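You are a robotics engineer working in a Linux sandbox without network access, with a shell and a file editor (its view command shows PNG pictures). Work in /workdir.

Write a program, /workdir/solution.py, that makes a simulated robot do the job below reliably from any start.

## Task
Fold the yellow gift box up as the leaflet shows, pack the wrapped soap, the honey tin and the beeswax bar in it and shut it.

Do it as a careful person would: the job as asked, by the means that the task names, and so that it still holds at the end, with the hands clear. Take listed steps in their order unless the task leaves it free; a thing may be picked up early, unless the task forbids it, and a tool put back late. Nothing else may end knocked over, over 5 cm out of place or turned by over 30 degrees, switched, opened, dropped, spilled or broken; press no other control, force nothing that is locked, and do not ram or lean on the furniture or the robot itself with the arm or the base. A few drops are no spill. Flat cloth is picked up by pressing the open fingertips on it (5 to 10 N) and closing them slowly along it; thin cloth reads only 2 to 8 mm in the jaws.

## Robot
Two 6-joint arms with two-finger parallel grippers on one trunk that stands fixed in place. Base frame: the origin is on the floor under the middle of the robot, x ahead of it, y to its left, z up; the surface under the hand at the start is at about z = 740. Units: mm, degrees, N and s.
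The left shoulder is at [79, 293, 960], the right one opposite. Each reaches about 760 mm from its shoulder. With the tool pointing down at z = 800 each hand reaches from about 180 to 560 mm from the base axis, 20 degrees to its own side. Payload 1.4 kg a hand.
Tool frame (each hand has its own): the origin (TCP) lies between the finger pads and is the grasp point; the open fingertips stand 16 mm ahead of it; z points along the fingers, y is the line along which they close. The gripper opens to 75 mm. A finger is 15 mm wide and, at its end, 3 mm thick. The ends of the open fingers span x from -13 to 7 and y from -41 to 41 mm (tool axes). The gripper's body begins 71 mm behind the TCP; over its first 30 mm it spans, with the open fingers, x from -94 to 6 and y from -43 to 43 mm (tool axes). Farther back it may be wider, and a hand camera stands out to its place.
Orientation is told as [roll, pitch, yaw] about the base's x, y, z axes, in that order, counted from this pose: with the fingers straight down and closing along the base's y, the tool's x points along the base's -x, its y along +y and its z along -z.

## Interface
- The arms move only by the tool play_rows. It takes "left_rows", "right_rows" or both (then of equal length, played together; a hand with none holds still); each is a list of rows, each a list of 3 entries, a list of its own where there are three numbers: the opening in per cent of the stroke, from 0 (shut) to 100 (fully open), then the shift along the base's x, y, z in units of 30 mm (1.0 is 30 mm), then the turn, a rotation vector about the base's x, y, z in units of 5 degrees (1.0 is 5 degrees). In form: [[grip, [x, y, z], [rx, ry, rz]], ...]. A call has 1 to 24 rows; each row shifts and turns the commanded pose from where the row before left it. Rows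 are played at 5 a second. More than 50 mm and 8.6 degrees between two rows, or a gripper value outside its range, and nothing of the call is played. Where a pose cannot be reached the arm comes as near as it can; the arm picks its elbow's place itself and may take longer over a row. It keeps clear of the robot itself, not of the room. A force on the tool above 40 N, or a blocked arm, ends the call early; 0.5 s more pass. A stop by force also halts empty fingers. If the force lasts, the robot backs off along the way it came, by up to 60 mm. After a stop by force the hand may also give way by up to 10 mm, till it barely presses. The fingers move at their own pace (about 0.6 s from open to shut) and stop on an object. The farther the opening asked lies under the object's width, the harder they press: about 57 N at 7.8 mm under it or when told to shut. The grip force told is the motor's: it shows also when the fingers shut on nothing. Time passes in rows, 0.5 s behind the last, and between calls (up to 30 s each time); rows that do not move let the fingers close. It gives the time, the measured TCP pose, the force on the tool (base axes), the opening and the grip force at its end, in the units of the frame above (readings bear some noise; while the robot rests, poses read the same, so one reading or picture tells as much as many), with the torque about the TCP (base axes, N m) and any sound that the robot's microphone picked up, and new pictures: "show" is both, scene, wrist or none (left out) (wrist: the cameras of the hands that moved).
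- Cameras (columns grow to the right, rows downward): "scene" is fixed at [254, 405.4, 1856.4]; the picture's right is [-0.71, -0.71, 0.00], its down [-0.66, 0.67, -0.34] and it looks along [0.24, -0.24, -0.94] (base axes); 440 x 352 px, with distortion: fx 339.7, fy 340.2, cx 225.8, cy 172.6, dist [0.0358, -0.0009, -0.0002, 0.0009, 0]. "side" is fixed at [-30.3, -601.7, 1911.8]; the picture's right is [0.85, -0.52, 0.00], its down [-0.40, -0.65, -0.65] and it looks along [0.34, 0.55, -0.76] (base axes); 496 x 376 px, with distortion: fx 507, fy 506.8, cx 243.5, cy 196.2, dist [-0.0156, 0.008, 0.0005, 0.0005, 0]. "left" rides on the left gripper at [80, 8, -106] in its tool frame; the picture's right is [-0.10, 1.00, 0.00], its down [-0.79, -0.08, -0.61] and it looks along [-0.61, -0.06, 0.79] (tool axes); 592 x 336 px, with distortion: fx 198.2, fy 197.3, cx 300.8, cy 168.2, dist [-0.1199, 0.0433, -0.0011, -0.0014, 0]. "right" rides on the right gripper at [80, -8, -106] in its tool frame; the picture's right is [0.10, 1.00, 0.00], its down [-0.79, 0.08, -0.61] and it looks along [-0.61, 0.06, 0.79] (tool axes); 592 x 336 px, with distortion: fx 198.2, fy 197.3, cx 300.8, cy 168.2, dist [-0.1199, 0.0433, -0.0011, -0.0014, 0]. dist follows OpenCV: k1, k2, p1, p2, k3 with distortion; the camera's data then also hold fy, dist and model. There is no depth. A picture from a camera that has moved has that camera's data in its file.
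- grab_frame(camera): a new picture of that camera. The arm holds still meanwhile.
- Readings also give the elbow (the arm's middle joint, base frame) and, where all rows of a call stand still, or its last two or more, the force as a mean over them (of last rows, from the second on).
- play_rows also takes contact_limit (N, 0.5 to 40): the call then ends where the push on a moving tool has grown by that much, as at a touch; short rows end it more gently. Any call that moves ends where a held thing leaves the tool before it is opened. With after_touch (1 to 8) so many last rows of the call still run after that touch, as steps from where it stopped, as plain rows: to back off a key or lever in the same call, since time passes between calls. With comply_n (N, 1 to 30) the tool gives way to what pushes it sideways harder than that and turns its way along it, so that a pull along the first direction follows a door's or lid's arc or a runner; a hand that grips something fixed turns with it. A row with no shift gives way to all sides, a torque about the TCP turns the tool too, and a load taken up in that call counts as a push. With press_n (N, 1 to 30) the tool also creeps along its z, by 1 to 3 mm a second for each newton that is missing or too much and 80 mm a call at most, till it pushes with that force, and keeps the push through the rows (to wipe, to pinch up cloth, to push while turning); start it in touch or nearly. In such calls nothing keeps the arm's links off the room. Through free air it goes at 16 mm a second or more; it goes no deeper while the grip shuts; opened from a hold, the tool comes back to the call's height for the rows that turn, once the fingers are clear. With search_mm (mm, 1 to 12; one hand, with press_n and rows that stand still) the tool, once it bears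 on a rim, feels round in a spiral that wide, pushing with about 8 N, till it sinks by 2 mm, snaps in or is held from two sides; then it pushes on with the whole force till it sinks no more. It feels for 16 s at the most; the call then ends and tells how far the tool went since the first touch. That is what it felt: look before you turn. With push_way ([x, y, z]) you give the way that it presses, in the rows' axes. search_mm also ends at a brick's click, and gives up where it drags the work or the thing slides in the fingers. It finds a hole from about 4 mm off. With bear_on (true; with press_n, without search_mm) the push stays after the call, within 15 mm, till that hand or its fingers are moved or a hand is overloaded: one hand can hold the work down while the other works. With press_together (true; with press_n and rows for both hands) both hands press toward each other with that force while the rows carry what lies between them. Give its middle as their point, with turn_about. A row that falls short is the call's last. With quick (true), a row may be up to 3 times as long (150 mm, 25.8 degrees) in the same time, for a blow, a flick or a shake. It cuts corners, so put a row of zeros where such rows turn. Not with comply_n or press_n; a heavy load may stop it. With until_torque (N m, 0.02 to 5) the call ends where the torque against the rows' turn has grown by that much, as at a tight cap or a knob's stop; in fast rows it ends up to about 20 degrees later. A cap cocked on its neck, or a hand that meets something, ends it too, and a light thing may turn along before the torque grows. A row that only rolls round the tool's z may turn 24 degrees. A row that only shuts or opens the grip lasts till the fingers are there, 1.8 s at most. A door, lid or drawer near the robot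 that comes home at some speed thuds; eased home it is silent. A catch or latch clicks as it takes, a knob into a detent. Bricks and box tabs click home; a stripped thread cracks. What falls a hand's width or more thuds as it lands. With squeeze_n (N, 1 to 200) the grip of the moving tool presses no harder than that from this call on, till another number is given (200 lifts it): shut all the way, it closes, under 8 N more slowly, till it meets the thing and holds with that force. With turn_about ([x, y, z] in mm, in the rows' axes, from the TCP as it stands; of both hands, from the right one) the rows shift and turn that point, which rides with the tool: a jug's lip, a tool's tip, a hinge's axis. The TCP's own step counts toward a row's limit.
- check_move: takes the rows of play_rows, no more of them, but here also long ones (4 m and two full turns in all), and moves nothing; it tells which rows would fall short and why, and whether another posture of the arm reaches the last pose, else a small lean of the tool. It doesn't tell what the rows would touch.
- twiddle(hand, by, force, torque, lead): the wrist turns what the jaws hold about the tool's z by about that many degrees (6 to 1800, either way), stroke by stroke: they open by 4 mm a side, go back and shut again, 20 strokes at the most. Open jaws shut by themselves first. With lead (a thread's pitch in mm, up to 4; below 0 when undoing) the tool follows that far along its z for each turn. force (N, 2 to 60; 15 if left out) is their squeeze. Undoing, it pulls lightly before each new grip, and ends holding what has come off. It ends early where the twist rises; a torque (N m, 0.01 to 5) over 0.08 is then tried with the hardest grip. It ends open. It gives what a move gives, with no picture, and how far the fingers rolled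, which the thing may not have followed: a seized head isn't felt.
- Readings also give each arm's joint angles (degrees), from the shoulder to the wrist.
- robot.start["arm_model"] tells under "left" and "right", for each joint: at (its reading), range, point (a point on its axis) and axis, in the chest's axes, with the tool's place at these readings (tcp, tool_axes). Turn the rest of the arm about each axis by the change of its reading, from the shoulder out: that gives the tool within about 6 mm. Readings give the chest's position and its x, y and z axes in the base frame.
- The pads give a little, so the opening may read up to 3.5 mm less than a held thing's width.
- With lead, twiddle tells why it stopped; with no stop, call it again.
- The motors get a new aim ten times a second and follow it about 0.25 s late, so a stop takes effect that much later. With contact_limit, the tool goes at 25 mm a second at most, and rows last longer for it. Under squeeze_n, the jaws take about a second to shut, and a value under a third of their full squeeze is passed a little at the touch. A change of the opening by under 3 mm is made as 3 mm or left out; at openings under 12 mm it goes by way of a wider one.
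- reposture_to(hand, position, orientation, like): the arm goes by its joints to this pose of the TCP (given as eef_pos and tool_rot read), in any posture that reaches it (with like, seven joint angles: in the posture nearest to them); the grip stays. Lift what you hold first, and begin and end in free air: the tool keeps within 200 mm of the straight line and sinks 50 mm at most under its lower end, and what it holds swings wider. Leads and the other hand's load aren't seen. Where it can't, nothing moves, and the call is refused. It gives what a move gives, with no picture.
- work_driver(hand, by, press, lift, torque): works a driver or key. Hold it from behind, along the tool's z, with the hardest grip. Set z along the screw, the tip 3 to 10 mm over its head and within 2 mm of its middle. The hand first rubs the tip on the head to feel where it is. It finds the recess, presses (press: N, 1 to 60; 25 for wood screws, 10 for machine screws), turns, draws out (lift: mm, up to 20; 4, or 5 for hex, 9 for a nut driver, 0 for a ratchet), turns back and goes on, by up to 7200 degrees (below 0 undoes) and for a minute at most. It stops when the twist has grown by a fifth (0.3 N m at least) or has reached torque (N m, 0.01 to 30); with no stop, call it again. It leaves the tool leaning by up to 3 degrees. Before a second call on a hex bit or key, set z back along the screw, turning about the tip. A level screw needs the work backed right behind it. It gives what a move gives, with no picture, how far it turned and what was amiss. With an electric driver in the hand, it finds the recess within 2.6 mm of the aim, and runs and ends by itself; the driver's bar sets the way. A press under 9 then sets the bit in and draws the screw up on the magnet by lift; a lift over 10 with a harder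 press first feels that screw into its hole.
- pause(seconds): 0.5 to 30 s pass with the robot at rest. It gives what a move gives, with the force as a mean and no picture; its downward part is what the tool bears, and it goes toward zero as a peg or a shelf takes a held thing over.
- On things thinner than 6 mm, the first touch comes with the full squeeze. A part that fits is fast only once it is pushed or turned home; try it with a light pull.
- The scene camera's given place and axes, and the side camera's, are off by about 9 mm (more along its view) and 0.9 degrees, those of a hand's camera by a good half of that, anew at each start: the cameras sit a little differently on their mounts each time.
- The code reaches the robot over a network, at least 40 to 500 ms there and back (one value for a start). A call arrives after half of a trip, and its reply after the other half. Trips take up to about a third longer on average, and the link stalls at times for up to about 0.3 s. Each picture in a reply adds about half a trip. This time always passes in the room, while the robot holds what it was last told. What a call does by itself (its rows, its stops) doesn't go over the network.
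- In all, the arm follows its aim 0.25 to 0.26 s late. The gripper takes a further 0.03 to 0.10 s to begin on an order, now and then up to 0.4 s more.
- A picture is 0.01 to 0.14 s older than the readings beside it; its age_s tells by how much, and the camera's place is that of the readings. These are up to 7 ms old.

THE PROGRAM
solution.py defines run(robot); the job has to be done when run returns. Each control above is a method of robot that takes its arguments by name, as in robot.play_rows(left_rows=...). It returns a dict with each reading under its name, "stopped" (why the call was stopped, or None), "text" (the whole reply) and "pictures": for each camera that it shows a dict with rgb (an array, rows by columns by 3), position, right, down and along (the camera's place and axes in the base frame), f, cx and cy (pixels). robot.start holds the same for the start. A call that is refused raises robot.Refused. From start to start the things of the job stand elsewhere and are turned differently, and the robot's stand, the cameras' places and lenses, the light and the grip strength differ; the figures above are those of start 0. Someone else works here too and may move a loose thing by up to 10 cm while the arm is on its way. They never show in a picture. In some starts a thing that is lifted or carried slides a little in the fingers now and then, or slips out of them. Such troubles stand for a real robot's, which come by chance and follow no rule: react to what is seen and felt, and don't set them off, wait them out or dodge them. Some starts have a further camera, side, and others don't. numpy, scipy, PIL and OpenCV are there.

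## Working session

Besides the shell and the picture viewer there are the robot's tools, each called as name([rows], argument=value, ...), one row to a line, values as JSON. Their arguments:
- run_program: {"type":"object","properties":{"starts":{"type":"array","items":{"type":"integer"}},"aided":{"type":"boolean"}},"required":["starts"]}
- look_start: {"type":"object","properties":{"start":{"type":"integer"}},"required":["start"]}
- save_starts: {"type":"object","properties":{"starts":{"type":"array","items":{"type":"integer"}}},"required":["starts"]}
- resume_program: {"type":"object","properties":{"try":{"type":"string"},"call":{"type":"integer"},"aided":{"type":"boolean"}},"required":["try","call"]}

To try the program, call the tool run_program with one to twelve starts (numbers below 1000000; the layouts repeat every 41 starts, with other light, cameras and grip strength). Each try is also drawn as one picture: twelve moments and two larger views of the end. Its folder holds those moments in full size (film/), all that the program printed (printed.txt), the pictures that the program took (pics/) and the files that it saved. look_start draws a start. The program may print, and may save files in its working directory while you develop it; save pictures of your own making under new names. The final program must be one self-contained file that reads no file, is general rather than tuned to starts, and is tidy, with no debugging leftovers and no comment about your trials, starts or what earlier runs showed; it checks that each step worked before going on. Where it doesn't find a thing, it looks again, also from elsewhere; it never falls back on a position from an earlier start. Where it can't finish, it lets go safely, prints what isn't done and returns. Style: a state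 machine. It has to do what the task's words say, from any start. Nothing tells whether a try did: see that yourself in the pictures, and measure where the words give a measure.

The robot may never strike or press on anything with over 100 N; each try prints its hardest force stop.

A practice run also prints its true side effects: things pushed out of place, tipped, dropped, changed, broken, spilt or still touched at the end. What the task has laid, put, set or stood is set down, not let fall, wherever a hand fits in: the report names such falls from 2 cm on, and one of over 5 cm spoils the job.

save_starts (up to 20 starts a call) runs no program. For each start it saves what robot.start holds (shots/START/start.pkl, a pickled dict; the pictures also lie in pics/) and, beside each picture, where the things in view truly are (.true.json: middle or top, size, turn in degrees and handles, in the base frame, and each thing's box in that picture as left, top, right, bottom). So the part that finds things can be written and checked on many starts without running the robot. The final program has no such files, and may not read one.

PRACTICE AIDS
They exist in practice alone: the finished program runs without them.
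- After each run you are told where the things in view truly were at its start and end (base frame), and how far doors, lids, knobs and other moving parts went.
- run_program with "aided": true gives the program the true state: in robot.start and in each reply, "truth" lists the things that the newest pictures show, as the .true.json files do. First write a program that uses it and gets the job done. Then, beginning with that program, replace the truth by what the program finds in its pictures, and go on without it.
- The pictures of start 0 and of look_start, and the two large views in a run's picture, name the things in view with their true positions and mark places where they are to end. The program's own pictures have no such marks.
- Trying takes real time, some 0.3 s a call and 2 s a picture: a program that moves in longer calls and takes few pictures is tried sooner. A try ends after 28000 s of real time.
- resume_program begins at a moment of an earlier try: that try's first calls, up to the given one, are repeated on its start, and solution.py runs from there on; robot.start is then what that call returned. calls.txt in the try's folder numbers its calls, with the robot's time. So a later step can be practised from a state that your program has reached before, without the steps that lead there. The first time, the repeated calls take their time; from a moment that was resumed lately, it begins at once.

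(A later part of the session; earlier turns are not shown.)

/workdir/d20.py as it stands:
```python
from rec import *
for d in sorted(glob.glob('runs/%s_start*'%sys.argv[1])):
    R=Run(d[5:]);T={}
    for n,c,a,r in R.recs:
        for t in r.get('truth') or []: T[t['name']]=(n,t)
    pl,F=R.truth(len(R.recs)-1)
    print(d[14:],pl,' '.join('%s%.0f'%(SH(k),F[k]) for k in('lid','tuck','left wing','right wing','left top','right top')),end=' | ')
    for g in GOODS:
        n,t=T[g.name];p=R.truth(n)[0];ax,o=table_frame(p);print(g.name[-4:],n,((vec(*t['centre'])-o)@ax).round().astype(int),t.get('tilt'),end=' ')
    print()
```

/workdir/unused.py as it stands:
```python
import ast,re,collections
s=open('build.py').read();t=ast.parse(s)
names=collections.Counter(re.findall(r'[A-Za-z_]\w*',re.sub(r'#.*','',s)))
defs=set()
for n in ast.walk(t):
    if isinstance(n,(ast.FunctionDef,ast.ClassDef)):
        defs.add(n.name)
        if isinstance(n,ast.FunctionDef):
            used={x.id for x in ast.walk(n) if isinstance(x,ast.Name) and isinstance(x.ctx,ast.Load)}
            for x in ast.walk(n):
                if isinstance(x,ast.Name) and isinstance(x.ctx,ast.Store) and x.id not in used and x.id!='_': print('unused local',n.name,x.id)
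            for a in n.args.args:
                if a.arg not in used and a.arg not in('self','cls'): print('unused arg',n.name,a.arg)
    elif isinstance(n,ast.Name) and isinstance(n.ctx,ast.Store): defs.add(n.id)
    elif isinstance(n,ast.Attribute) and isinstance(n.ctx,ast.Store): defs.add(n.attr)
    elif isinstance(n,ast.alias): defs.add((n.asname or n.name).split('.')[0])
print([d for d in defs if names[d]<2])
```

run_program(starts=[226,84,123,131,128,133,137,139,140,142,149,161], aided=true)

```text
start 226: the program ran to its end; ended at 844 s after 550 calls; force stops 0; side effects: none; picture: runs/070_start226/film.png
truly, at the start (base frame, mm): yellow gift box middle [475.0, 221.0, 741.0], turned -94.0 degrees; wrapped soap middle [771.0, -145.0, 756.0], turned -71.0 degrees; yellow gift box inside top [479.0, 221.0, 743.0], turned -94.0 degrees; honey tin middle [605.0, -210.0, 757.0], turned -68.0 degrees; beeswax bar middle [689.0, -177.0, 756.0], turned -64.0 degrees; yellow gift box right front ear middle [382.0, 119.0, 741.0], turned to -0.0 degrees (shut 90.0, open 0.0); yellow gift box front wall middle [388.0, 226.0, 741.0], turned to 0.0 degrees (shut 90.0, open 0.0); yellow gift box right outer wall middle [467.0, 96.0, 741.0], turned to -0.0 degrees (shut 90.0, open 0.0); yellow gift box right wall top middle [465.0, 56.0, 741.0], turned to 0.0 degrees (shut 90.0, open 0.0); yellow gift box right inner wall middle [462.0, 18.0, 741.0], turned to 0.0 degrees (shut 90.0, open 0.0); yellow gift box left front ear middle [395.0, 334.0, 741.0], turned to -0.0 degrees (shut 90.0, open 0.0); yellow gift box right back ear middle [555.0, 108.0, 741.0], turned to 0.0 degrees (shut 90.0, open 0.0); yellow gift box back wall middle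 [563.0, 216.0, 741.0], turned to -0.0 degrees (shut 90.0, open 0.0); yellow gift box left outer wall middle [483.0, 346.0, 741.0], turned to -0.0 degrees (shut 90.0, open 0.0); yellow gift box left wall top middle [485.0, 386.0, 741.0], turned to 0.0 degrees (shut 90.0, open 0.0); yellow gift box left back ear middle [568.0, 323.0, 741.0], turned to 0.0 degrees (shut 90.0, open 0.0)
truly, at the end (base frame, mm): yellow gift box middle [502.0, 103.0, 741.0], turned -41.0 degrees; yellow gift box inside top [505.0, 106.0, 743.0], turned -41.0 degrees; yellow gift box left wall top middle [438.0, 159.0, 815.0], turned to 81.6 degrees (shut 90.0, open 0.0)
truly, parts that move: yellow gift box right front ear turns from 90 (shut) to 0 (open) degrees: -0 at the start, -41.5 to 138.5 on the way, 89.5 at the end; yellow gift box front wall turns from 90 (shut) to 0 (open) degrees: 0 at the start, 0 to 150.6 on the way, 89.3 at the end; yellow gift box right outer wall turns from 90 (shut) to 0 (open) degrees: -0 at the start, -0 to 90.3 on the way, 89.7 at the end; yellow gift box right wall top turns from 90 (shut) to 0 (open) degrees: 0 at the start, 0 to 94 on the way, 82.5 at the end; yellow gift box right inner wall turns from 90 (shut) to 0 (open) degrees: 0 at the start, 0 to 110.7 on the way, 96.9 at the end; yellow gift box left front ear turns from 90 (shut) to 0 (open) degrees: -0 at the start, -41.5 to 144.9 on the way, 89.5 at the end; yellow gift box right back ear turns from 90 (shut) to 0 (open) degrees: 0 at the start, 0 to 126.6 on the way, 89.5 at the end; yellow gift box back wall turns from 90 (shut) to 0 (open) degrees: -0 at the start, -0.6 to 91.1 on the way, 91 at the end
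The box is folded, packed and shut.
t 843 in DONE

start 84: the program ran to its end; ended at 858 s after 454 calls; force stops 0; side effects: none; picture: runs/070_start84/film.png
truly, at the start (base frame, mm): yellow gift box middle [487.0, 297.0, 741.0], turned -77.0 degrees; wrapped soap middle [531.0, -66.0, 756.0], turned 13.0 degrees; yellow gift box inside top [490.0, 298.0, 743.0], turned -77.0 degrees; honey tin middle [582.0, -236.0, 757.0], turned 16.0 degrees; beeswax bar middle [556.0, -150.0, 756.0], turned 20.0 degrees; yellow gift box front wall middle [401.0, 278.0, 741.0], turned to -0.0 degrees (shut 90.0, open 0.0); yellow gift box right front ear middle [425.0, 173.0, 741.0], turned to -0.0 degrees (shut 90.0, open 0.0); yellow gift box left front ear middle [379.0, 384.0, 741.0], turned to -0.0 degrees (shut 90.0, open 0.0); yellow gift box right outer wall middle [514.0, 175.0, 741.0], turned to -0.0 degrees (shut 90.0, open 0.0); yellow gift box right wall top middle [522.0, 137.0, 741.0], turned to 0.0 degrees (shut 90.0, open 0.0); yellow gift box right inner wall middle [531.0, 99.0, 741.0], turned to 0.0 degrees (shut 90.0, open 0.0); yellow gift box left outer wall middle [459.0, 419.0, 741.0], turned to -0.0 degrees (shut 90.0, open 0.0); yellow gift box back wall middle [573.0, 317.0, 741.0], turned to -0.0 degrees (shut 90.0, open 0.0); yellow gift box right back ear middle [594.0, 211.0, 741.0], turned to 0.0 degrees (shut 90.0, open 0.0); yellow gift box left wall top middle [451.0, 458.0, 741.0], turned to 0.0 degrees (shut 90.0, open 0.0); yellow gift box left back ear middle [548.0, 421.0, 741.0], turned to 0.0 degrees (shut 90.0, open 0.0)
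truly, at the end (base frame, mm): yellow gift box inside top [530.0, 146.0, 743.0], turned -32.0 degrees; yellow gift box left wall top middle [455.0, 188.0, 815.0], turned to 81.6 degrees (shut 90.0, open 0.0); yellow gift box left outer wall middle [452.0, 190.0, 778.0], turned to 89.7 degrees (shut 90.0, open 0.0); yellow gift box left inner wall middle [459.0, 186.0, 780.0], turned to 97.7 degrees (shut 90.0, open 0.0)
truly, parts that move: yellow gift box front wall turns from 90 (shut) to 0 (open) degrees: -0 at the start, -0 to 147.3 on the way, 89.3 at the end; yellow gift box right front ear turns from 90 (shut) to 0 (open) degrees: -0 at the start, -27.9 to 139.9 on the way, 89.5 at the end; yellow gift box left front ear turns from 90 (shut) to 0 (open) degrees: -0 at the start, -27.9 to 145.6 on the way, 89.5 at the end; yellow gift box right outer wall turns from 90 (shut) to 0 (open) degrees: -0 at the start, -0 to 90.3 on the way, 89.6 at the end; yellow gift box right wall top turns from 90 (shut) to 0 (open) degrees: 0 at the start, -1.5 to 90.5 on the way, 86.4 at the end; yellow gift box right inner wall turns from 90 (shut) to 0 (open) degrees: 0 at the start, -1.7 to 109.9 on the way, 93.1 at the end; yellow gift box left outer wall turns from 90 (shut) to 0 (open) degrees: -0 at the start, -0 to 90.3 on the way, 89.7 at the end; yellow gift box back wall turns from 90 (shut) to 0 (open) degrees: -0 at the start, -0.7 to 91.1 on the way, 91 at the end
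The box is folded, packed and shut.
t 857 in DONE

start 123: the program ran to its end; ended at 734 s after 449 calls; force stops 0; side effects: none; picture: runs/070_start123/film.png
truly, at the start (base frame, mm): yellow gift box middle [371.0, 201.0, 741.0], turned -100.0 degrees; wrapped soap middle [510.0, -228.0, 756.0], turned -108.0 degrees; yellow gift box inside top [375.0, 200.0, 743.0], turned -100.0 degrees; honey tin middle [338.0, -181.0, 757.0], turned -105.0 degrees; beeswax bar middle [425.0, -204.0, 756.0], turned -101.0 degrees; yellow gift box back wall middle [458.0, 186.0, 741.0], turned to -0.0 degrees (shut 90.0, open 0.0); yellow gift box front wall middle [284.0, 216.0, 741.0], turned to 0.0 degrees (shut 90.0, open 0.0); yellow gift box right outer wall middle [349.0, 78.0, 741.0], turned to -0.0 degrees (shut 90.0, open 0.0); yellow gift box right back ear middle [437.0, 80.0, 741.0], turned to 0.0 degrees (shut 90.0, open 0.0); yellow gift box left outer wall middle [392.0, 324.0, 741.0], turned to -0.0 degrees (shut 90.0, open 0.0); yellow gift box right front ear middle [267.0, 110.0, 741.0], turned to -0.0 degrees (shut 90.0, open 0.0); yellow gift box left back ear middle [474.0, 292.0, 741.0], turned to 0.0 degrees (shut 90.0, open 0.0); yellow gift box left front ear middle [304.0, 322.0, 741.0], turned to -0.0 degrees (shut 90.0, open 0.0); yellow gift box right wall top middle [342.0, 39.0, 741.0], turned to 0.0 degrees (shut 90.0, open 0.0); yellow gift box lid middle [543.0, 171.0, 741.0], turned to -0.0 degrees (shut 90.0, open 0.0); yellow gift box left wall top middle [399.0, 363.0, 741.0], turned to 0.0 degrees (shut 90.0, open 0.0)
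truly, at the end (base frame, mm): yellow gift box inside top [525.0, 87.0, 743.0], turned -41.0 degrees; goods board middle [425.0, -204.0, 744.0], turned -105.0 degrees; yellow gift box left wall top middle [458.0, 140.0, 815.0], turned to 82.7 degrees (shut 90.0, open 0.0)
truly, parts that move: yellow gift box back wall turns from 90 (shut) to 0 (open) degrees: -0 at the start, -0.5 to 91.1 on the way, 91 at the end; yellow gift box front wall turns from 90 (shut) to 0 (open) degrees: 0 at the start, 0 to 147.2 on the way, 89.3 at the end; yellow gift box right outer wall turns from 90 (shut) to 0 (open) degrees: -0 at the start, -0 to 90.3 on the way, 89.8 at the end; yellow gift box right back ear turns from 90 (shut) to 0 (open) degrees: 0 at the start, 0 to 125.6 on the way, 89.5 at the end; yellow gift box left outer wall turns from 90 (shut) to 0 (open) degrees: -0 at the start, -0 to 90.3 on the way, 89.7 at the end; yellow gift box right front ear turns from 90 (shut) to 0 (open) degrees: -0 at the start, -27.9 to 144.1 on the way, 89.5 at the end; yellow gift box left back ear turns from 90 (shut) to 0 (open) degrees: 0 at the start, 0 to 126.1 on the way, 89.4 at the end; yellow gift box left front ear turns from 90 (shut) to 0 (open) degrees: -0 at the start, -27.9 to 141.5 on the way, 89.5 at the end
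The box is folded, packed and shut.
t 733 in DONE

start 131: the program ran to its end; ended at 722 s after 458 calls; force stops 0; side effects: none; picture: runs/070_start131/film.png
truly, at the start (base frame, mm): yellow gift box middle [428.0, 118.0, 741.0], turned -105.0 degrees; wrapped soap middle [498.0, -267.0, 756.0], turned -80.0 degrees; yellow gift box inside top [432.0, 117.0, 743.0], turned -105.0 degrees; honey tin middle [325.0, -307.0, 757.0], turned -77.0 degrees; beeswax bar middle [413.0, -287.0, 756.0], turned -73.0 degrees; yellow gift box front wall middle [343.0, 140.0, 741.0], turned to 0.0 degrees (shut 90.0, open 0.0); yellow gift box right front ear middle [317.0, 36.0, 741.0], turned to -0.0 degrees (shut 90.0, open 0.0); yellow gift box right outer wall middle [396.0, -3.0, 741.0], turned to -0.0 degrees (shut 90.0, open 0.0); yellow gift box right wall top middle [386.0, -41.0, 741.0], turned to 0.0 degrees (shut 90.0, open 0.0); yellow gift box left front ear middle [372.0, 244.0, 741.0], turned to -0.0 degrees (shut 90.0, open 0.0); yellow gift box right inner wall middle [377.0, -79.0, 741.0], turned to 0.0 degrees (shut 90.0, open 0.0); yellow gift box right back ear middle [485.0, -8.0, 741.0], turned to 0.0 degrees (shut 90.0, open 0.0); yellow gift box back wall middle [513.0, 96.0, 741.0], turned to -0.0 degrees (shut 90.0, open 0.0); goods board middle [413.0, -287.0, 744.0], turned -77.0 degrees; yellow gift box left outer wall middle [460.0, 239.0, 741.0], turned to -0.0 degrees (shut 90.0, open 0.0); yellow gift box left wall top middle [470.0, 278.0, 741.0], turned to 0.0 degrees (shut 90.0, open 0.0)
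truly, at the end (base frame, mm): yellow gift box middle [560.0, 109.0, 741.0], turned -42.0 degrees; wrapped soap middle [576.0, 97.0, 751.0], turned 48.0 degrees; yellow gift box inside top [563.0, 112.0, 743.0], turned -42.0 degrees; honey tin middle [570.0, 98.0, 769.0], turned 54.0 degrees; beeswax bar middle [537.0, 132.0, 751.0], turned 48.0 degrees; goods board middle [413.0, -287.0, 744.0], turned -77.0 degrees
truly, parts that move: yellow gift box front wall turns from 90 (shut) to 0 (open) degrees: 0 at the start, 0 to 154.4 on the way, 89.3 at the end; yellow gift box right front ear turns from 90 (shut) to 0 (open) degrees: -0 at the start, -55.4 to 139.9 on the way, 89.5 at the end; yellow gift box right outer wall turns from 90 (shut) to 0 (open) degrees: -0 at the start, -0 to 90.3 on the way, 89.7 at the end; yellow gift box right wall top turns from 90 (shut) to 0 (open) degrees: 0 at the start, -0.6 to 98.9 on the way, 85.7 at the end; yellow gift box left front ear turns from 90 (shut) to 0 (open) degrees: -0 at the start, -55.4 to 138.4 on the way, 89.5 at the end; yellow gift box right inner wall turns from 90 (shut) to 0 (open) degrees: 0 at the start, -0.9 to 110.9 on the way, 94 at the end; yellow gift box right back ear turns from 90 (shut) to 0 (open) degrees: 0 at the start, 0 to 125.4 on the way, 89.5 at the end; yellow gift box back wall turns from 90 (shut) to 0 (open) degrees: -0 at the start, -0.8 to 91.1 on the way, 91 at the end
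no side camera
The box is folded, packed and shut.
t 722 in DONE

start 128: the program ran to its end; ended at 737 s after 441 calls; force stops 0; side effects: none; picture: runs/070_start128/film.png
truly, at the start (base frame, mm): yellow gift box middle [330.0, 183.0, 741.0], turned -113.0 degrees; wrapped soap middle [516.0, -223.0, 756.0], turned -123.0 degrees; yellow gift box inside top [334.0, 181.0, 743.0], turned -113.0 degrees; honey tin middle [362.0, -135.0, 757.0], turned -120.0 degrees; beeswax bar middle [440.0, -179.0, 756.0], turned -116.0 degrees; yellow gift box right outer wall middle [282.0, 68.0, 741.0], turned to -0.0 degrees (shut 90.0, open 0.0); yellow gift box front wall middle [250.0, 217.0, 741.0], turned to 0.0 degrees (shut 90.0, open 0.0); yellow gift box right front ear middle [209.0, 117.0, 741.0], turned to -0.0 degrees (shut 90.0, open 0.0); yellow gift box back wall middle [412.0, 149.0, 741.0], turned to -0.0 degrees (shut 90.0, open 0.0); yellow gift box right back ear middle [368.0, 50.0, 741.0], turned to 0.0 degrees (shut 90.0, open 0.0); yellow gift box right wall top middle [267.0, 31.0, 741.0], turned to 0.0 degrees (shut 90.0, open 0.0); yellow gift box right inner wall middle [251.0, -5.0, 741.0], turned to 0.0 degrees (shut 90.0, open 0.0); yellow gift box left front ear middle [292.0, 316.0, 741.0], turned to -0.0 degrees (shut 90.0, open 0.0); yellow gift box left outer wall middle [379.0, 298.0, 741.0], turned to -0.0 degrees (shut 90.0, open 0.0); yellow gift box left back ear middle [452.0, 249.0, 741.0], turned to 0.0 degrees (shut 90.0, open 0.0); yellow gift box lid middle [491.0, 115.0, 741.0], turned to -0.0 degrees (shut 90.0, open 0.0)
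truly, at the end (base frame, mm): yellow gift box middle [490.0, 85.0, 741.0], turned -41.0 degrees; wrapped soap middle [509.0, 77.0, 751.0], turned -131.0 degrees; yellow gift box inside top [493.0, 88.0, 743.0], turned -41.0 degrees; honey tin middle [507.0, 83.0, 769.0], turned -147.0 degrees; beeswax bar middle [472.0, 113.0, 751.0], turned -131.0 degrees; goods board middle [440.0, -179.0, 744.0], turned -120.0 degrees; yellow gift box left wall top middle [425.0, 141.0, 815.0], turned to 82.9 degrees (shut 90.0, open 0.0)
truly, parts that move: yellow gift box right outer wall turns from 90 (shut) to 0 (open) degrees: -0 at the start, -0.8 to 90.3 on the way, 89.8 at the end; yellow gift box front wall turns from 90 (shut) to 0 (open) degrees: 0 at the start, 0 to 147.2 on the way, 89.3 at the end; yellow gift box right front ear turns from 90 (shut) to 0 (open) degrees: -0 at the start, -27.9 to 138.5 on the way, 89.5 at the end; yellow gift box back wall turns from 90 (shut) to 0 (open) degrees: -0 at the start, -0.6 to 91.1 on the way, 91 at the end; yellow gift box right back ear turns from 90 (shut) to 0 (open) degrees: 0 at the start, 0 to 99.5 on the way, 89.5 at the end; yellow gift box right wall top turns from 90 (shut) to 0 (open) degrees: 0 at the start, 0 to 91.2 on the way, 80.7 at the end; yellow gift box right inner wall turns from 90 (shut) to 0 (open) degrees: 0 at the start, 0 to 111.5 on the way, 99 at the end; yellow gift box left front ear turns from 90 (shut) to 0 (open) degrees: -0 at the start, -27.9 to 139 on the way, 89.5 at the end
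no side camera
The box is folded, packed and shut.
t 736 in DONE

start 133: the program ran to its end; ended at 868 s after 478 calls; force stops 2, the hardest at 40 N; side effects: none; picture: runs/070_start133/film.png
truly, at the start (base frame, mm): yellow gift box middle [391.0, 277.0, 741.0], turned -58.0 degrees; wrapped soap middle [495.0, -97.0, 756.0], turned -15.0 degrees; yellow gift box inside top [394.0, 279.0, 743.0], turned -58.0 degrees; honey tin middle [457.0, -271.0, 757.0], turned -12.0 degrees; beeswax bar middle [476.0, -183.0, 756.0], turned -8.0 degrees; yellow gift box right front ear middle [374.0, 140.0, 741.0], turned to -0.0 degrees (shut 90.0, open 0.0); yellow gift box front wall middle [316.0, 231.0, 741.0], turned to -0.0 degrees (shut 90.0, open 0.0); yellow gift box right outer wall middle [457.0, 171.0, 741.0], turned to -0.0 degrees (shut 90.0, open 0.0); yellow gift box right wall top middle [478.0, 137.0, 741.0], turned to 0.0 degrees (shut 90.0, open 0.0); yellow gift box right inner wall middle [498.0, 104.0, 741.0], turned to 0.0 degrees (shut 90.0, open 0.0); yellow gift box left front ear middle [261.0, 323.0, 741.0], turned to -0.0 degrees (shut 90.0, open 0.0); yellow gift box right back ear middle [521.0, 231.0, 741.0], turned to 0.0 degrees (shut 90.0, open 0.0); yellow gift box back wall middle [466.0, 323.0, 741.0], turned to -0.0 degrees (shut 90.0, open 0.0); yellow gift box left outer wall middle [325.0, 383.0, 741.0], turned to -0.0 degrees (shut 90.0, open 0.0); yellow gift box left wall top middle [304.0, 417.0, 741.0], turned to 0.0 degrees (shut 90.0, open 0.0); yellow gift box left back ear middle [408.0, 414.0, 741.0], turned to 0.0 degrees (shut 90.0, open 0.0)
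truly, at the end (base frame, mm): yellow gift box middle [514.0, 104.0, 741.0], turned -42.0 degrees; wrapped soap middle [527.0, 90.0, 751.0], turned 48.0 degrees; yellow gift box inside top [517.0, 107.0, 743.0], turned -42.0 degrees; honey tin middle [530.0, 98.0, 769.0], turned -26.0 degrees; beeswax bar middle [490.0, 131.0, 751.0], turned 46.0 degrees; goods board middle [476.0, -183.0, 744.0], turned -12.0 degrees; yellow gift box left wall top middle [450.0, 160.0, 815.0], turned to 79.6 degrees (shut 90.0, open 0.0)
truly, parts that move: yellow gift box right front ear turns from 90 (shut) to 0 (open) degrees: -0 at the start, -32 to 141.7 on the way, 89.5 at the end; yellow gift box front wall turns from 90 (shut) to 0 (open) degrees: -0 at the start, -0 to 148.2 on the way, 89.3 at the end; yellow gift box right outer wall turns from 90 (shut) to 0 (open) degrees: -0 at the start, -0 to 90.3 on the way, 89.7 at the end; yellow gift box right wall top turns from 90 (shut) to 0 (open) degrees: 0 at the start, -0.5 to 92.6 on the way, 83.9 at the end; yellow gift box right inner wall turns from 90 (shut) to 0 (open) degrees: 0 at the start, -0.5 to 110.5 on the way, 95.5 at the end; yellow gift box left front ear turns from 90 (shut) to 0 (open) degrees: -0 at the start, -32 to 142.5 on the way, 89.5 at the end; yellow gift box right back ear turns from 90 (shut) to 0 (open) degrees: 0 at the start, 0 to 130.8 on the way, 89.5 at the end; yellow gift box back wall turns from 90 (shut) to 0 (open) degrees: -0 at the start, -0.8 to 91.1 on the way, 91 at the end
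no side camera
Trouble in creasing the front wall: a move was cut short: stopped in row 2 (left hand): the force on the tool passed its limit at 40 N (the readings are from after the stop); the commanded pose is now the measured one
Trouble in withdrawing: the left hand cannot reach that far
The box is folded, packed and shut.
t 867 in DONE

start 137: the program ran to its end; ended at 745 s after 479 calls; force stops 0; side effects: none; picture: runs/070_start137/film.png
truly, at the start (base frame, mm): yellow gift box middle [446.0, 287.0, 741.0], turned -107.0 degrees; wrapped soap middle [426.0, -218.0, 756.0], turned 166.0 degrees; yellow gift box inside top [449.0, 286.0, 743.0], turned -107.0 degrees; honey tin middle [460.0, -43.0, 757.0], turned 169.0 degrees; beeswax bar middle [443.0, -131.0, 756.0], turned 173.0 degrees; yellow gift box right front ear middle [331.0, 210.0, 741.0], turned to -0.0 degrees (shut 90.0, open 0.0); yellow gift box right wall top middle [396.0, 130.0, 741.0], turned to 0.0 degrees (shut 90.0, open 0.0); yellow gift box right inner wall middle [385.0, 92.0, 741.0], turned to 0.0 degrees (shut 90.0, open 0.0); yellow gift box right outer wall middle [408.0, 168.0, 741.0], turned to -0.0 degrees (shut 90.0, open 0.0); yellow gift box front wall middle [362.0, 313.0, 741.0], turned to 0.0 degrees (shut 90.0, open 0.0); yellow gift box right back ear middle [496.0, 158.0, 741.0], turned to 0.0 degrees (shut 90.0, open 0.0); yellow gift box back wall middle [530.0, 261.0, 741.0], turned to -0.0 degrees (shut 90.0, open 0.0); goods board middle [443.0, -131.0, 744.0], turned 169.0 degrees; yellow gift box left front ear middle [395.0, 416.0, 741.0], turned to -0.0 degrees (shut 90.0, open 0.0); yellow gift box right lid wing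 middle [580.0, 136.0, 741.0], turned to 0.0 degrees (shut 90.0, open 0.0); yellow gift box left outer wall middle [483.0, 406.0, 741.0], turned to -0.0 degrees (shut 90.0, open 0.0)
truly, at the end (base frame, mm): yellow gift box middle [511.0, 147.0, 741.0], turned -31.0 degrees; yellow gift box inside top [513.0, 150.0, 743.0], turned -31.0 degrees; honey tin middle [525.0, 134.0, 769.0], turned -84.0 degrees; beeswax bar middle [487.0, 169.0, 751.0], turned -119.0 degrees; yellow gift box left wall top middle [438.0, 190.0, 815.0], turned to 82.5 degrees (shut 90.0, open 0.0); yellow gift box left back ear middle [452.0, 214.0, 776.0], turned to 89.5 degrees (shut 90.0, open 0.0); yellow gift box left outer wall middle [435.0, 192.0, 778.0], turned to 89.7 degrees (shut 90.0, open 0.0); goods board middle [443.0, -131.0, 744.0], turned 169.0 degrees; yellow gift box left inner wall middle [441.0, 188.0, 780.0], turned to 96.9 degrees (shut 90.0, open 0.0); yellow gift box left lid wing middle [448.0, 187.0, 786.0], turned to 95.2 degrees (shut 90.0, open 0.0); yellow gift box left front ear middle [423.0, 165.0, 777.0], turned to 89.5 degrees (shut 90.0, open 0.0)
truly, parts that move: yellow gift box right front ear turns from 90 (shut) to 0 (open) degrees: -0 at the start, -40.9 to 136.4 on the way, 89.5 at the end; yellow gift box right wall top turns from 90 (shut) to 0 (open) degrees: 0 at the start, 0 to 90.4 on the way, 79.7 at the end; yellow gift box right inner wall turns from 90 (shut) to 0 (open) degrees: 0 at the start, 0 to 109.4 on the way, 99.7 at the end; yellow gift box right outer wall turns from 90 (shut) to 0 (open) degrees: -0 at the start, -0 to 90.3 on the way, 89.9 at the end; yellow gift box front wall turns from 90 (shut) to 0 (open)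 degrees: 0 at the start, 0 to 150.4 on the way, 89.3 at the end; yellow gift box right back ear turns from 90 (shut) to 0 (open) degrees: 0 at the start, 0 to 125.7 on the way, 89.5 at the end; yellow gift box back wall turns from 90 (shut) to 0 (open) degrees: -0 at the start, -0.4 to 91.1 on the way, 91 at the end; yellow gift box left front ear turns from 90 (shut) to 0 (open) degrees: -0 at the start, -40.9 to 142.2 on the way, 89.5 at the end
no side camera
Trouble in packing: the right hand has stopped 15 mm short
The box is folded, packed and shut.
t 744 in DONE

start 139: the program ran to its end; ended at 761 s after 453 calls; force stops 0; side effects: none; picture: runs/070_start139/film.png
truly, at the start (base frame, mm): yellow gift box middle [362.0, 196.0, 741.0], turned -96.0 degrees; wrapped soap middle [534.0, -36.0, 756.0], turned -5.0 degrees; yellow gift box inside top [366.0, 195.0, 743.0], turned -96.0 degrees; honey tin middle [529.0, -214.0, 757.0], turned -2.0 degrees; beeswax bar middle [531.0, -124.0, 756.0], turned 2.0 degrees; yellow gift box right front ear middle [265.0, 97.0, 741.0], turned to -0.0 degrees (shut 90.0, open 0.0); yellow gift box right outer wall middle [349.0, 71.0, 741.0], turned to -0.0 degrees (shut 90.0, open 0.0); yellow gift box front wall middle [274.0, 205.0, 741.0], turned to 0.0 degrees (shut 90.0, open 0.0); yellow gift box right wall top middle [345.0, 32.0, 741.0], turned to 0.0 degrees (shut 90.0, open 0.0); yellow gift box right back ear middle [437.0, 80.0, 741.0], turned to 0.0 degrees (shut 90.0, open 0.0); yellow gift box right inner wall middle [341.0, -7.0, 741.0], turned to 0.0 degrees (shut 90.0, open 0.0); yellow gift box back wall middle [449.0, 187.0, 741.0], turned to -0.0 degrees (shut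 90.0, open 0.0); yellow gift box left front ear middle [287.0, 312.0, 741.0], turned to -0.0 degrees (shut 90.0, open 0.0); yellow gift box left outer wall middle [374.0, 320.0, 741.0], turned to -0.0 degrees (shut 90.0, open 0.0); yellow gift box right lid wing middle [524.0, 75.0, 741.0], turned to 0.0 degrees (shut 90.0, open 0.0); yellow gift box left back ear middle [459.0, 294.0, 741.0], turned to 0.0 degrees (shut 90.0, open 0.0)
truly, at the end (base frame, mm): yellow gift box middle [518.0, 157.0, 741.0], turned -32.0 degrees; yellow gift box inside top [520.0, 161.0, 743.0], turned -32.0 degrees; yellow gift box left wall top middle [446.0, 202.0, 815.0], turned to 83.7 degrees (shut 90.0, open 0.0); yellow gift box left outer wall middle [443.0, 204.0, 778.0], turned to 89.7 degrees (shut 90.0, open 0.0); yellow gift box left inner wall middle [449.0, 200.0, 780.0], turned to 95.7 degrees (shut 90.0, open 0.0); yellow gift box left lid wing middle [455.0, 199.0, 786.0], turned to 93.5 degrees (shut 90.0, open 0.0)
truly, parts that move: yellow gift box right front ear turns from 90 (shut) to 0 (open) degrees: -0 at the start, -27.2 to 137.3 on the way, 89.5 at the end; yellow gift box right outer wall turns from 90 (shut) to 0 (open) degrees: -0 at the start, -0 to 90.3 on the way, 89.7 at the end; yellow gift box front wall turns from 90 (shut) to 0 (open) degrees: 0 at the start, 0 to 146.5 on the way, 89.3 at the end; yellow gift box right wall top turns from 90 (shut) to 0 (open) degrees: 0 at the start, -1.2 to 87.6 on the way, 79.2 at the end; yellow gift box right back ear turns from 90 (shut) to 0 (open) degrees: 0 at the start, 0 to 125.9 on the way, 89.5 at the end; yellow gift box right inner wall turns from 90 (shut) to 0 (open) degrees: 0 at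 the start, -1.4 to 110.5 on the way, 100.1 at the end; yellow gift box back wall turns from 90 (shut) to 0 (open) degrees: -0 at the start, -0.4 to 91.1 on the way, 91 at the end; yellow gift box left front ear turns from 90 (shut) to 0 (open) degrees: -0 at the start, -27.2 to 138.6 on the way, 89.5 at the end
The box is folded, packed and shut.
t 761 in DONE

start 140: the program ran to its end; ended at 744 s after 458 calls; force stops 0; side effects: none; picture: runs/070_start140/film.png
truly, at the start (base frame, mm): yellow gift box middle [316.0, 134.0, 741.0], turned -65.0 degrees; wrapped soap middle [493.0, -214.0, 756.0], turned -14.0 degrees; yellow gift box inside top [320.0, 136.0, 743.0], turned -65.0 degrees; honey tin middle [458.0, -389.0, 757.0], turned -11.0 degrees; beeswax bar middle [476.0, -300.0, 756.0], turned -7.0 degrees; yellow gift box right front ear middle [284.0, 0.0, 741.0], turned to -0.0 degrees (shut 90.0, open 0.0); yellow gift box front wall middle [237.0, 97.0, 741.0], turned to -0.0 degrees (shut 90.0, open 0.0); yellow gift box right outer wall middle [369.0, 21.0, 741.0], turned to -0.0 degrees (shut 90.0, open 0.0); yellow gift box right wall top middle [386.0, -15.0, 741.0], turned to 0.0 degrees (shut 90.0, open 0.0); yellow gift box right inner wall middle [403.0, -50.0, 741.0], turned to 0.0 degrees (shut 90.0, open 0.0); yellow gift box left front ear middle [192.0, 195.0, 741.0], turned to -0.0 degrees (shut 90.0, open 0.0); yellow gift box right back ear middle [440.0, 73.0, 741.0], turned to 0.0 degrees (shut 90.0, open 0.0); yellow gift box back wall middle [396.0, 171.0, 741.0], turned to -0.0 degrees (shut 90.0, open 0.0); yellow gift box left outer wall middle [263.0, 247.0, 741.0], turned to -0.0 degrees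 (shut 90.0, open 0.0); yellow gift box left back ear middle [349.0, 268.0, 741.0], turned to 0.0 degrees (shut 90.0, open 0.0); yellow gift box left wall top middle [246.0, 283.0, 741.0], turned to 0.0 degrees (shut 90.0, open 0.0)
truly, at the end (base frame, mm): yellow gift box inside top [497.0, 21.0, 743.0], turned -50.0 degrees; goods board middle [476.0, -300.0, 744.0], turned -11.0 degrees
truly, parts that move: yellow gift box right front ear turns from 90 (shut) to 0 (open) degrees: -0 at the start, -31.4 to 137.5 on the way, 89.5 at the end; yellow gift box front wall turns from 90 (shut) to 0 (open) degrees: -0 at the start, -0 to 148.1 on the way, 89.3 at the end; yellow gift box right outer wall turns from 90 (shut) to 0 (open) degrees: -0 at the start, -0 to 90.3 on the way, 89.7 at the end; yellow gift box right wall top turns from 90 (shut) to 0 (open) degrees: 0 at the start, 0 to 88.5 on the way, 80.7 at the end; yellow gift box right inner wall turns from 90 (shut) to 0 (open) degrees: 0 at the start, 0 to 110.9 on the way, 98.7 at the end; yellow gift box left front ear turns from 90 (shut) to 0 (open) degrees: -0 at the start, -31.4 to 140.5 on the way, 89.5 at the end; yellow gift box right back ear turns from 90 (shut) to 0 (open) degrees: 0 at the start, 0 to 126.4 on the way, 89.4 at the end; yellow gift box back wall turns from 90 (shut) to 0 (open) degrees: -0 at the start, -0.8 to 91.1 on the way, 91 at the end
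The box is folded, packed and shut.
t 743 in DONE

start 142: the program ran to its end; ended at 731 s after 472 calls; force stops 0; side effects: none; picture: runs/070_start142/film.png
truly, at the start (base frame, mm): yellow gift box middle [496.0, 274.0, 741.0], turned -118.0 degrees; wrapped soap middle [424.0, -158.0, 756.0], turned 77.0 degrees; yellow gift box inside top [500.0, 272.0, 743.0], turned -118.0 degrees; honey tin middle [599.0, -190.0, 757.0], turned 80.0 degrees; beeswax bar middle [510.0, -173.0, 756.0], turned 84.0 degrees; yellow gift box right front ear middle [370.0, 219.0, 741.0], turned to -0.0 degrees (shut 90.0, open 0.0); yellow gift box right outer wall middle [438.0, 163.0, 741.0], turned to -0.0 degrees (shut 90.0, open 0.0); yellow gift box right wall top middle [419.0, 128.0, 741.0], turned to 0.0 degrees (shut 90.0, open 0.0); yellow gift box right inner wall middle [401.0, 94.0, 741.0], turned to 0.0 degrees (shut 90.0, open 0.0); yellow gift box front wall middle [419.0, 315.0, 741.0], turned to 0.0 degrees (shut 90.0, open 0.0); yellow gift box right back ear middle [522.0, 138.0, 741.0], turned to 0.0 degrees (shut 90.0, open 0.0); yellow gift box back wall middle [574.0, 232.0, 741.0], turned to -0.0 degrees (shut 90.0, open 0.0); yellow gift box left front ear middle [471.0, 409.0, 741.0], turned to -0.0 degrees (shut 90.0, open 0.0); yellow gift box right lid wing middle [601.0, 101.0, 741.0], turned to 0.0 degrees (shut 90.0, open 0.0); yellow gift box left outer wall middle [555.0, 384.0, 741.0], turned to -0.0 degrees (shut 90.0, open 0.0); yellow gift box lid middle [651.0, 192.0, 741.0], turned to -0.0 degrees (shut 90.0, open 0.0)
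truly, at the end (base frame, mm): yellow gift box inside top [552.0, 106.0, 743.0], turned -42.0 degrees; yellow gift box left wall top middle [486.0, 159.0, 815.0], turned to 83.0 degrees (shut 90.0, open 0.0); goods board middle [510.0, -173.0, 744.0], turned 80.0 degrees
truly, parts that move: yellow gift box right front ear turns from 90 (shut) to 0 (open) degrees: -0 at the start, -28.8 to 134.5 on the way, 89.5 at the end; yellow gift box right outer wall turns from 90 (shut) to 0 (open) degrees: -0 at the start, -0 to 90.3 on the way, 89.7 at the end; yellow gift box right wall top turns from 90 (shut) to 0 (open) degrees: 0 at the start, 0 to 86 on the way, 78.8 at the end; yellow gift box right inner wall turns from 90 (shut) to 0 (open) degrees: 0 at the start, 0 to 111.8 on the way, 100.6 at the end; yellow gift box front wall turns from 90 (shut) to 0 (open) degrees: 0 at the start, 0 to 147.5 on the way, 89.3 at the end; yellow gift box right back ear turns from 90 (shut) to 0 (open) degrees: 0 at the start, 0 to 127.7 on the way, 89.4 at the end; yellow gift box back wall turns from 90 (shut) to 0 (open) degrees: -0 at the start, -0.6 to 91.1 on the way, 91 at the end; yellow gift box left front ear turns from 90 (shut) to 0 (open) degrees: -0 at the start, -28.8 to 138.9 on the way, 89.5 at the end
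The box is folded, packed and shut.
t 731 in DONE

start 149: the program ran to its end; ended at 734 s after 506 calls; force stops 0; side effects: none; picture: runs/070_start149/film.png
truly, at the start (base frame, mm): yellow gift box middle [480.0, 261.0, 741.0], turned -120.0 degrees; wrapped soap middle [532.0, -159.0, 756.0], turned 106.0 degrees; yellow gift box inside top [483.0, 259.0, 743.0], turned -120.0 degrees; honey tin middle [701.0, -102.0, 757.0], turned 109.0 degrees; beeswax bar middle [615.0, -131.0, 756.0], turned 113.0 degrees; yellow gift box right front ear middle [351.0, 211.0, 741.0], turned to -0.0 degrees (shut 90.0, open 0.0); yellow gift box right wall top middle [397.0, 118.0, 741.0], turned to 0.0 degrees (shut 90.0, open 0.0); yellow gift box right inner wall middle [378.0, 84.0, 741.0], turned to 0.0 degrees (shut 90.0, open 0.0); yellow gift box right outer wall middle [417.0, 153.0, 741.0], turned to -0.0 degrees (shut 90.0, open 0.0); yellow gift box front wall middle [404.0, 305.0, 741.0], turned to 0.0 degrees (shut 90.0, open 0.0); yellow gift box right back ear middle [501.0, 124.0, 741.0], turned to 0.0 degrees (shut 90.0, open 0.0); goods board middle [615.0, -131.0, 744.0], turned 109.0 degrees; yellow gift box back wall middle [556.0, 217.0, 741.0], turned to -0.0 degrees (shut 90.0, open 0.0); yellow gift box left front ear middle [458.0, 397.0, 741.0], turned to -0.0 degrees (shut 90.0, open 0.0); yellow gift box right lid wing middle [578.0, 84.0, 741.0], turned to 0.0 degrees (shut 90.0, open 0.0); yellow gift box left outer wall middle [542.0, 369.0, 741.0], turned to -0.0 degrees (shut 90.0, open 0.0)
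truly, at the end (base frame, mm): yellow gift box inside top [519.0, 105.0, 743.0], turned -40.0 degrees
truly, parts that move: yellow gift box right front ear turns from 90 (shut) to 0 (open) degrees: -0 at the start, -36.8 to 136.1 on the way, 89.5 at the end; yellow gift box right wall top turns from 90 (shut) to 0 (open) degrees: 0 at the start, 0 to 90.8 on the way, 78.5 at the end; yellow gift box right inner wall turns from 90 (shut) to 0 (open) degrees: 0 at the start, -0.1 to 110.7 on the way, 100.8 at the end; yellow gift box right outer wall turns from 90 (shut) to 0 (open) degrees: -0 at the start, -0 to 90.3 on the way, 89.7 at the end; yellow gift box front wall turns from 90 (shut) to 0 (open) degrees: 0 at the start, 0 to 149.4 on the way, 89.3 at the end; yellow gift box right back ear turns from 90 (shut) to 0 (open) degrees: 0 at the start, 0 to 126.4 on the way, 89.5 at the end; yellow gift box back wall turns from 90 (shut) to 0 (open) degrees: -0 at the start, -0.5 to 91.1 on the way, 91 at the end; yellow gift box left front ear turns from 90 (shut) to 0 (open) degrees: -0 at the start, -36.8 to 141.1 on the way, 89.5 at the end
The box is folded, packed and shut.
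t 734 in DONE

start 161: the program ran to its end; ended at 771 s after 499 calls; force stops 0; side effects: none; picture: runs/070_start161/film.png
truly, at the start (base frame, mm): yellow gift box middle [352.0, 236.0, 741.0], turned -103.0 degrees; wrapped soap middle [624.0, -131.0, 756.0], turned -109.0 degrees; yellow gift box inside top [356.0, 236.0, 743.0], turned -103.0 degrees; honey tin middle [453.0, -82.0, 757.0], turned -106.0 degrees; beeswax bar middle [539.0, -107.0, 756.0], turned -102.0 degrees; yellow gift box front wall middle [267.0, 257.0, 741.0], turned to 0.0 degrees (shut 90.0, open 0.0); yellow gift box back wall middle [438.0, 216.0, 741.0], turned to -0.0 degrees (shut 90.0, open 0.0); yellow gift box left outer wall middle [381.0, 358.0, 741.0], turned to -0.0 degrees (shut 90.0, open 0.0); yellow gift box left front ear middle [293.0, 361.0, 741.0], turned to -0.0 degrees (shut 90.0, open 0.0); yellow gift box left back ear middle [461.0, 322.0, 741.0], turned to 0.0 degrees (shut 90.0, open 0.0); yellow gift box left wall top middle [390.0, 397.0, 741.0], turned to 0.0 degrees (shut 90.0, open 0.0); yellow gift box right outer wall middle [324.0, 115.0, 741.0], turned to -0.0 degrees (shut 90.0, open 0.0); yellow gift box right front ear middle [243.0, 151.0, 741.0], turned to -0.0 degrees (shut 90.0, open 0.0); yellow gift box right back ear middle [412.0, 112.0, 741.0], turned to 0.0 degrees (shut 90.0, open 0.0); yellow gift box left inner wall middle [399.0, 435.0, 741.0], turned to 0.0 degrees (shut 90.0, open 0.0); yellow gift box lid middle [522.0, 197.0, 741.0], turned to -0.0 degrees (shut 90.0, open 0.0)
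truly, at the end (base frame, mm): yellow gift box middle [467.0, 127.0, 741.0], turned -42.0 degrees; yellow gift box inside top [470.0, 129.0, 743.0], turned -42.0 degrees; yellow gift box left wall top middle [403.0, 183.0, 815.0], turned to 82.1 degrees (shut 90.0, open 0.0); yellow gift box left outer wall middle [401.0, 186.0, 778.0], turned to 89.7 degrees (shut 90.0, open 0.0); yellow gift box left inner wall middle [406.0, 181.0, 780.0], turned to 97.3 degrees (shut 90.0, open 0.0); yellow gift box left lid wing middle [413.0, 178.0, 786.0], turned to 94.4 degrees (shut 90.0, open 0.0)
truly, parts that move: yellow gift box front wall turns from 90 (shut) to 0 (open) degrees: 0 at the start, 0 to 147.2 on the way, 89.3 at the end; yellow gift box back wall turns from 90 (shut) to 0 (open) degrees: -0 at the start, -0.5 to 91.1 on the way, 91 at the end; yellow gift box left outer wall turns from 90 (shut) to 0 (open) degrees: -0 at the start, -0 to 90.3 on the way, 89.7 at the end; yellow gift box left front ear turns from 90 (shut) to 0 (open) degrees: -0 at the start, -27.9 to 140.3 on the way, 89.5 at the end; yellow gift box left back ear turns from 90 (shut) to 0 (open) degrees: 0 at the start, 0 to 126.2 on the way, 89.5 at the end; yellow gift box left wall top turns from 90 (shut) to 0 (open) degrees: 0 at the start, 0 to 99.5 on the way, 82.1 at the end; yellow gift box right outer wall turns from 90 (shut) to 0 (open) degrees: -0 at the start, -0 to 90.3 on the way, 89.8 at the end; yellow gift box right front ear turns from 90 (shut) to 0 (open) degrees: -0 at the start, -27.9 to 133.9 on the way, 89.5 at the end
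The box is folded, packed and shut.
t 770 in DONE
```

```bash
cd /workdir && python3 d20.py 070 && ls runs | tail -15 && cat mk.sh
```

```text
123 [522.  84.  49.] Lid91 Tk88 Lw95 Rw94 Lt83 Rt76 | soap 444 [ -1 -21  11] 0  bar 442 [ 7 36 11] 0  tin 444 [  0 -16  29] 0 
128 [490.  85.  49.] Lid91 Tk88 Lw95 Rw95 Lt83 Rt81 | soap 441 [  6 -20  11] 0  bar 441 [ 9 32 11] 0  tin 441 [ 10 -14  29] 0 
131 [560. 109.  48.] Lid91 Tk88 Lw95 Rw96 Lt83 Rt86 | soap 458 [  2 -20  11] 0  bar 458 [ 2 32 11] 0  tin 458 [ -1 -15  29] 0 
133 [514. 104.  48.] Lid91 Tk88 Lw94 Rw95 Lt80 Rt84 | soap 478 [ -2 -19  11] 0  bar 478 [ 4 36 11] 0  tin 478 [  6 -16  29] 0 
137 [511. 147.  59.] Lid91 Tk88 Lw95 Rw95 Lt82 Rt80 | soap 464 [  4 -24  11] 0  bar 479 [ 6 32 11] 0  tin 479 [ -4 -19  29] 0 
139 [518. 157.  58.] Lid91 Tk88 Lw94 Rw95 Lt84 Rt79 | soap 448 [ -2 -23  11] 0  bar 446 [ 6 31 11] 0  tin 448 [ -1 -19  29] 0 
140 [494.  19.  40.] Lid91 Tk88 Lw94 Rw95 Lt82 Rt81 | soap 453 [  2 -21  11] 0  bar 400 [ 7 32 11] 0  tin 453 [  2 -18  29] 0 
142 [550. 103.  48.] Lid91 Tk88 Lw95 Rw93 Lt83 Rt79 | soap 467 [  1 -19  11] 0  bar 465 [ 5 34 11] 0  tin 467 [  0 -16  29] 0 
149 [516. 102.  50.] Lid91 Tk88 Lw94 Rw94 Lt82 Rt78 | soap 501 [  1 -20  11] 0  bar 499 [12 34 11] 0  tin 501 [  7 -13  29] 0 
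161 [467. 127.  48.] Lid91 Tk88 Lw94 Rw94 Lt82 Rt75 | soap 492 [  5 -22  11] 0  bar 492 [ 6 29 11] 0  tin 494 [  7 -19  29] 0 
226 [502. 103.  49.] Lid91 Tk88 Lw95 Rw94 Lt82 Rt82 | soap 518 [  4 -20  11] 0  bar 518 [11 33 11] 0  tin 519 [ 12 -16  29] 0 
84 [528. 143.  58.] Lid91 Tk88 Lw95 Rw94 Lt82 Rt86 | soap 449 [ -1 -19  11] 0  bar 448 [ 0 33 11] 0  tin 449 [  5 -16  29] 0 
067_start93
067_start94
067_start95
070_start123
070_start128
070_start131
070_start133
070_start137
070_start139
070_start140
070_start142
070_start149
070_start161
070_start226
070_start84
#!/bin/bash
# ./mk.sh            final build;  ./mk.sh dev "CAP=200"   adds the logging harness
cat src/a_geom.py src/b_vision.py src/c_motion.py src/d_ops.py src/e_job.py > build.py
if [ "$1" = dev ]; then { cat build.py; echo; echo "CAP=1e9;TROUBLES=99;STOP_AT=();EXPERIMENT=None"; echo "$2"; cat dev.py; } > solution.py; else cp build.py solution.py; fi
python3 -m py_compile solution.py && wc -l solution.py
```

```bash
cd /workdir; grep -n -i -E "trouble|force|stop" runs/070_start133/log.txt | head -40; cat runs/070_start133/printed.txt | head -30; ./mk.sh && python3 unused.py; awk 'length>120' solution.py | wc -l; grep -n -i -E "truth|start [0-9]|trial|debug|earlier run|TODO" solution.py
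```

```text
16: 64 146.2 TROUBLE a move was cut short: stopped in row 2 (left hand): the force on the tool passed its limit at 40 N (the readings are from after the stop); the commanded pose is now the measured one ['crease_front', 'follow', 'follow', 'flush', 'play', 'cut_short']
no side camera
Trouble in creasing the front wall: a move was cut short: stopped in row 2 (left hand): the force on the tool passed its limit at 40 N (the readings are from after the stop); the commanded pose is now the measured one
Trouble in withdrawing: the left hand cannot reach that far
The box is folded, packed and shut.
t 867 in DONE 
2574 solution.py
unused arg press folds
unused arg grip_front folds
unused arg grip_wall folds
unused arg crease_front folds
unused arg leave_wall folds
['__getitem__', 'calibrate', 'survey', 'fold_ears', 'finish']
0
```

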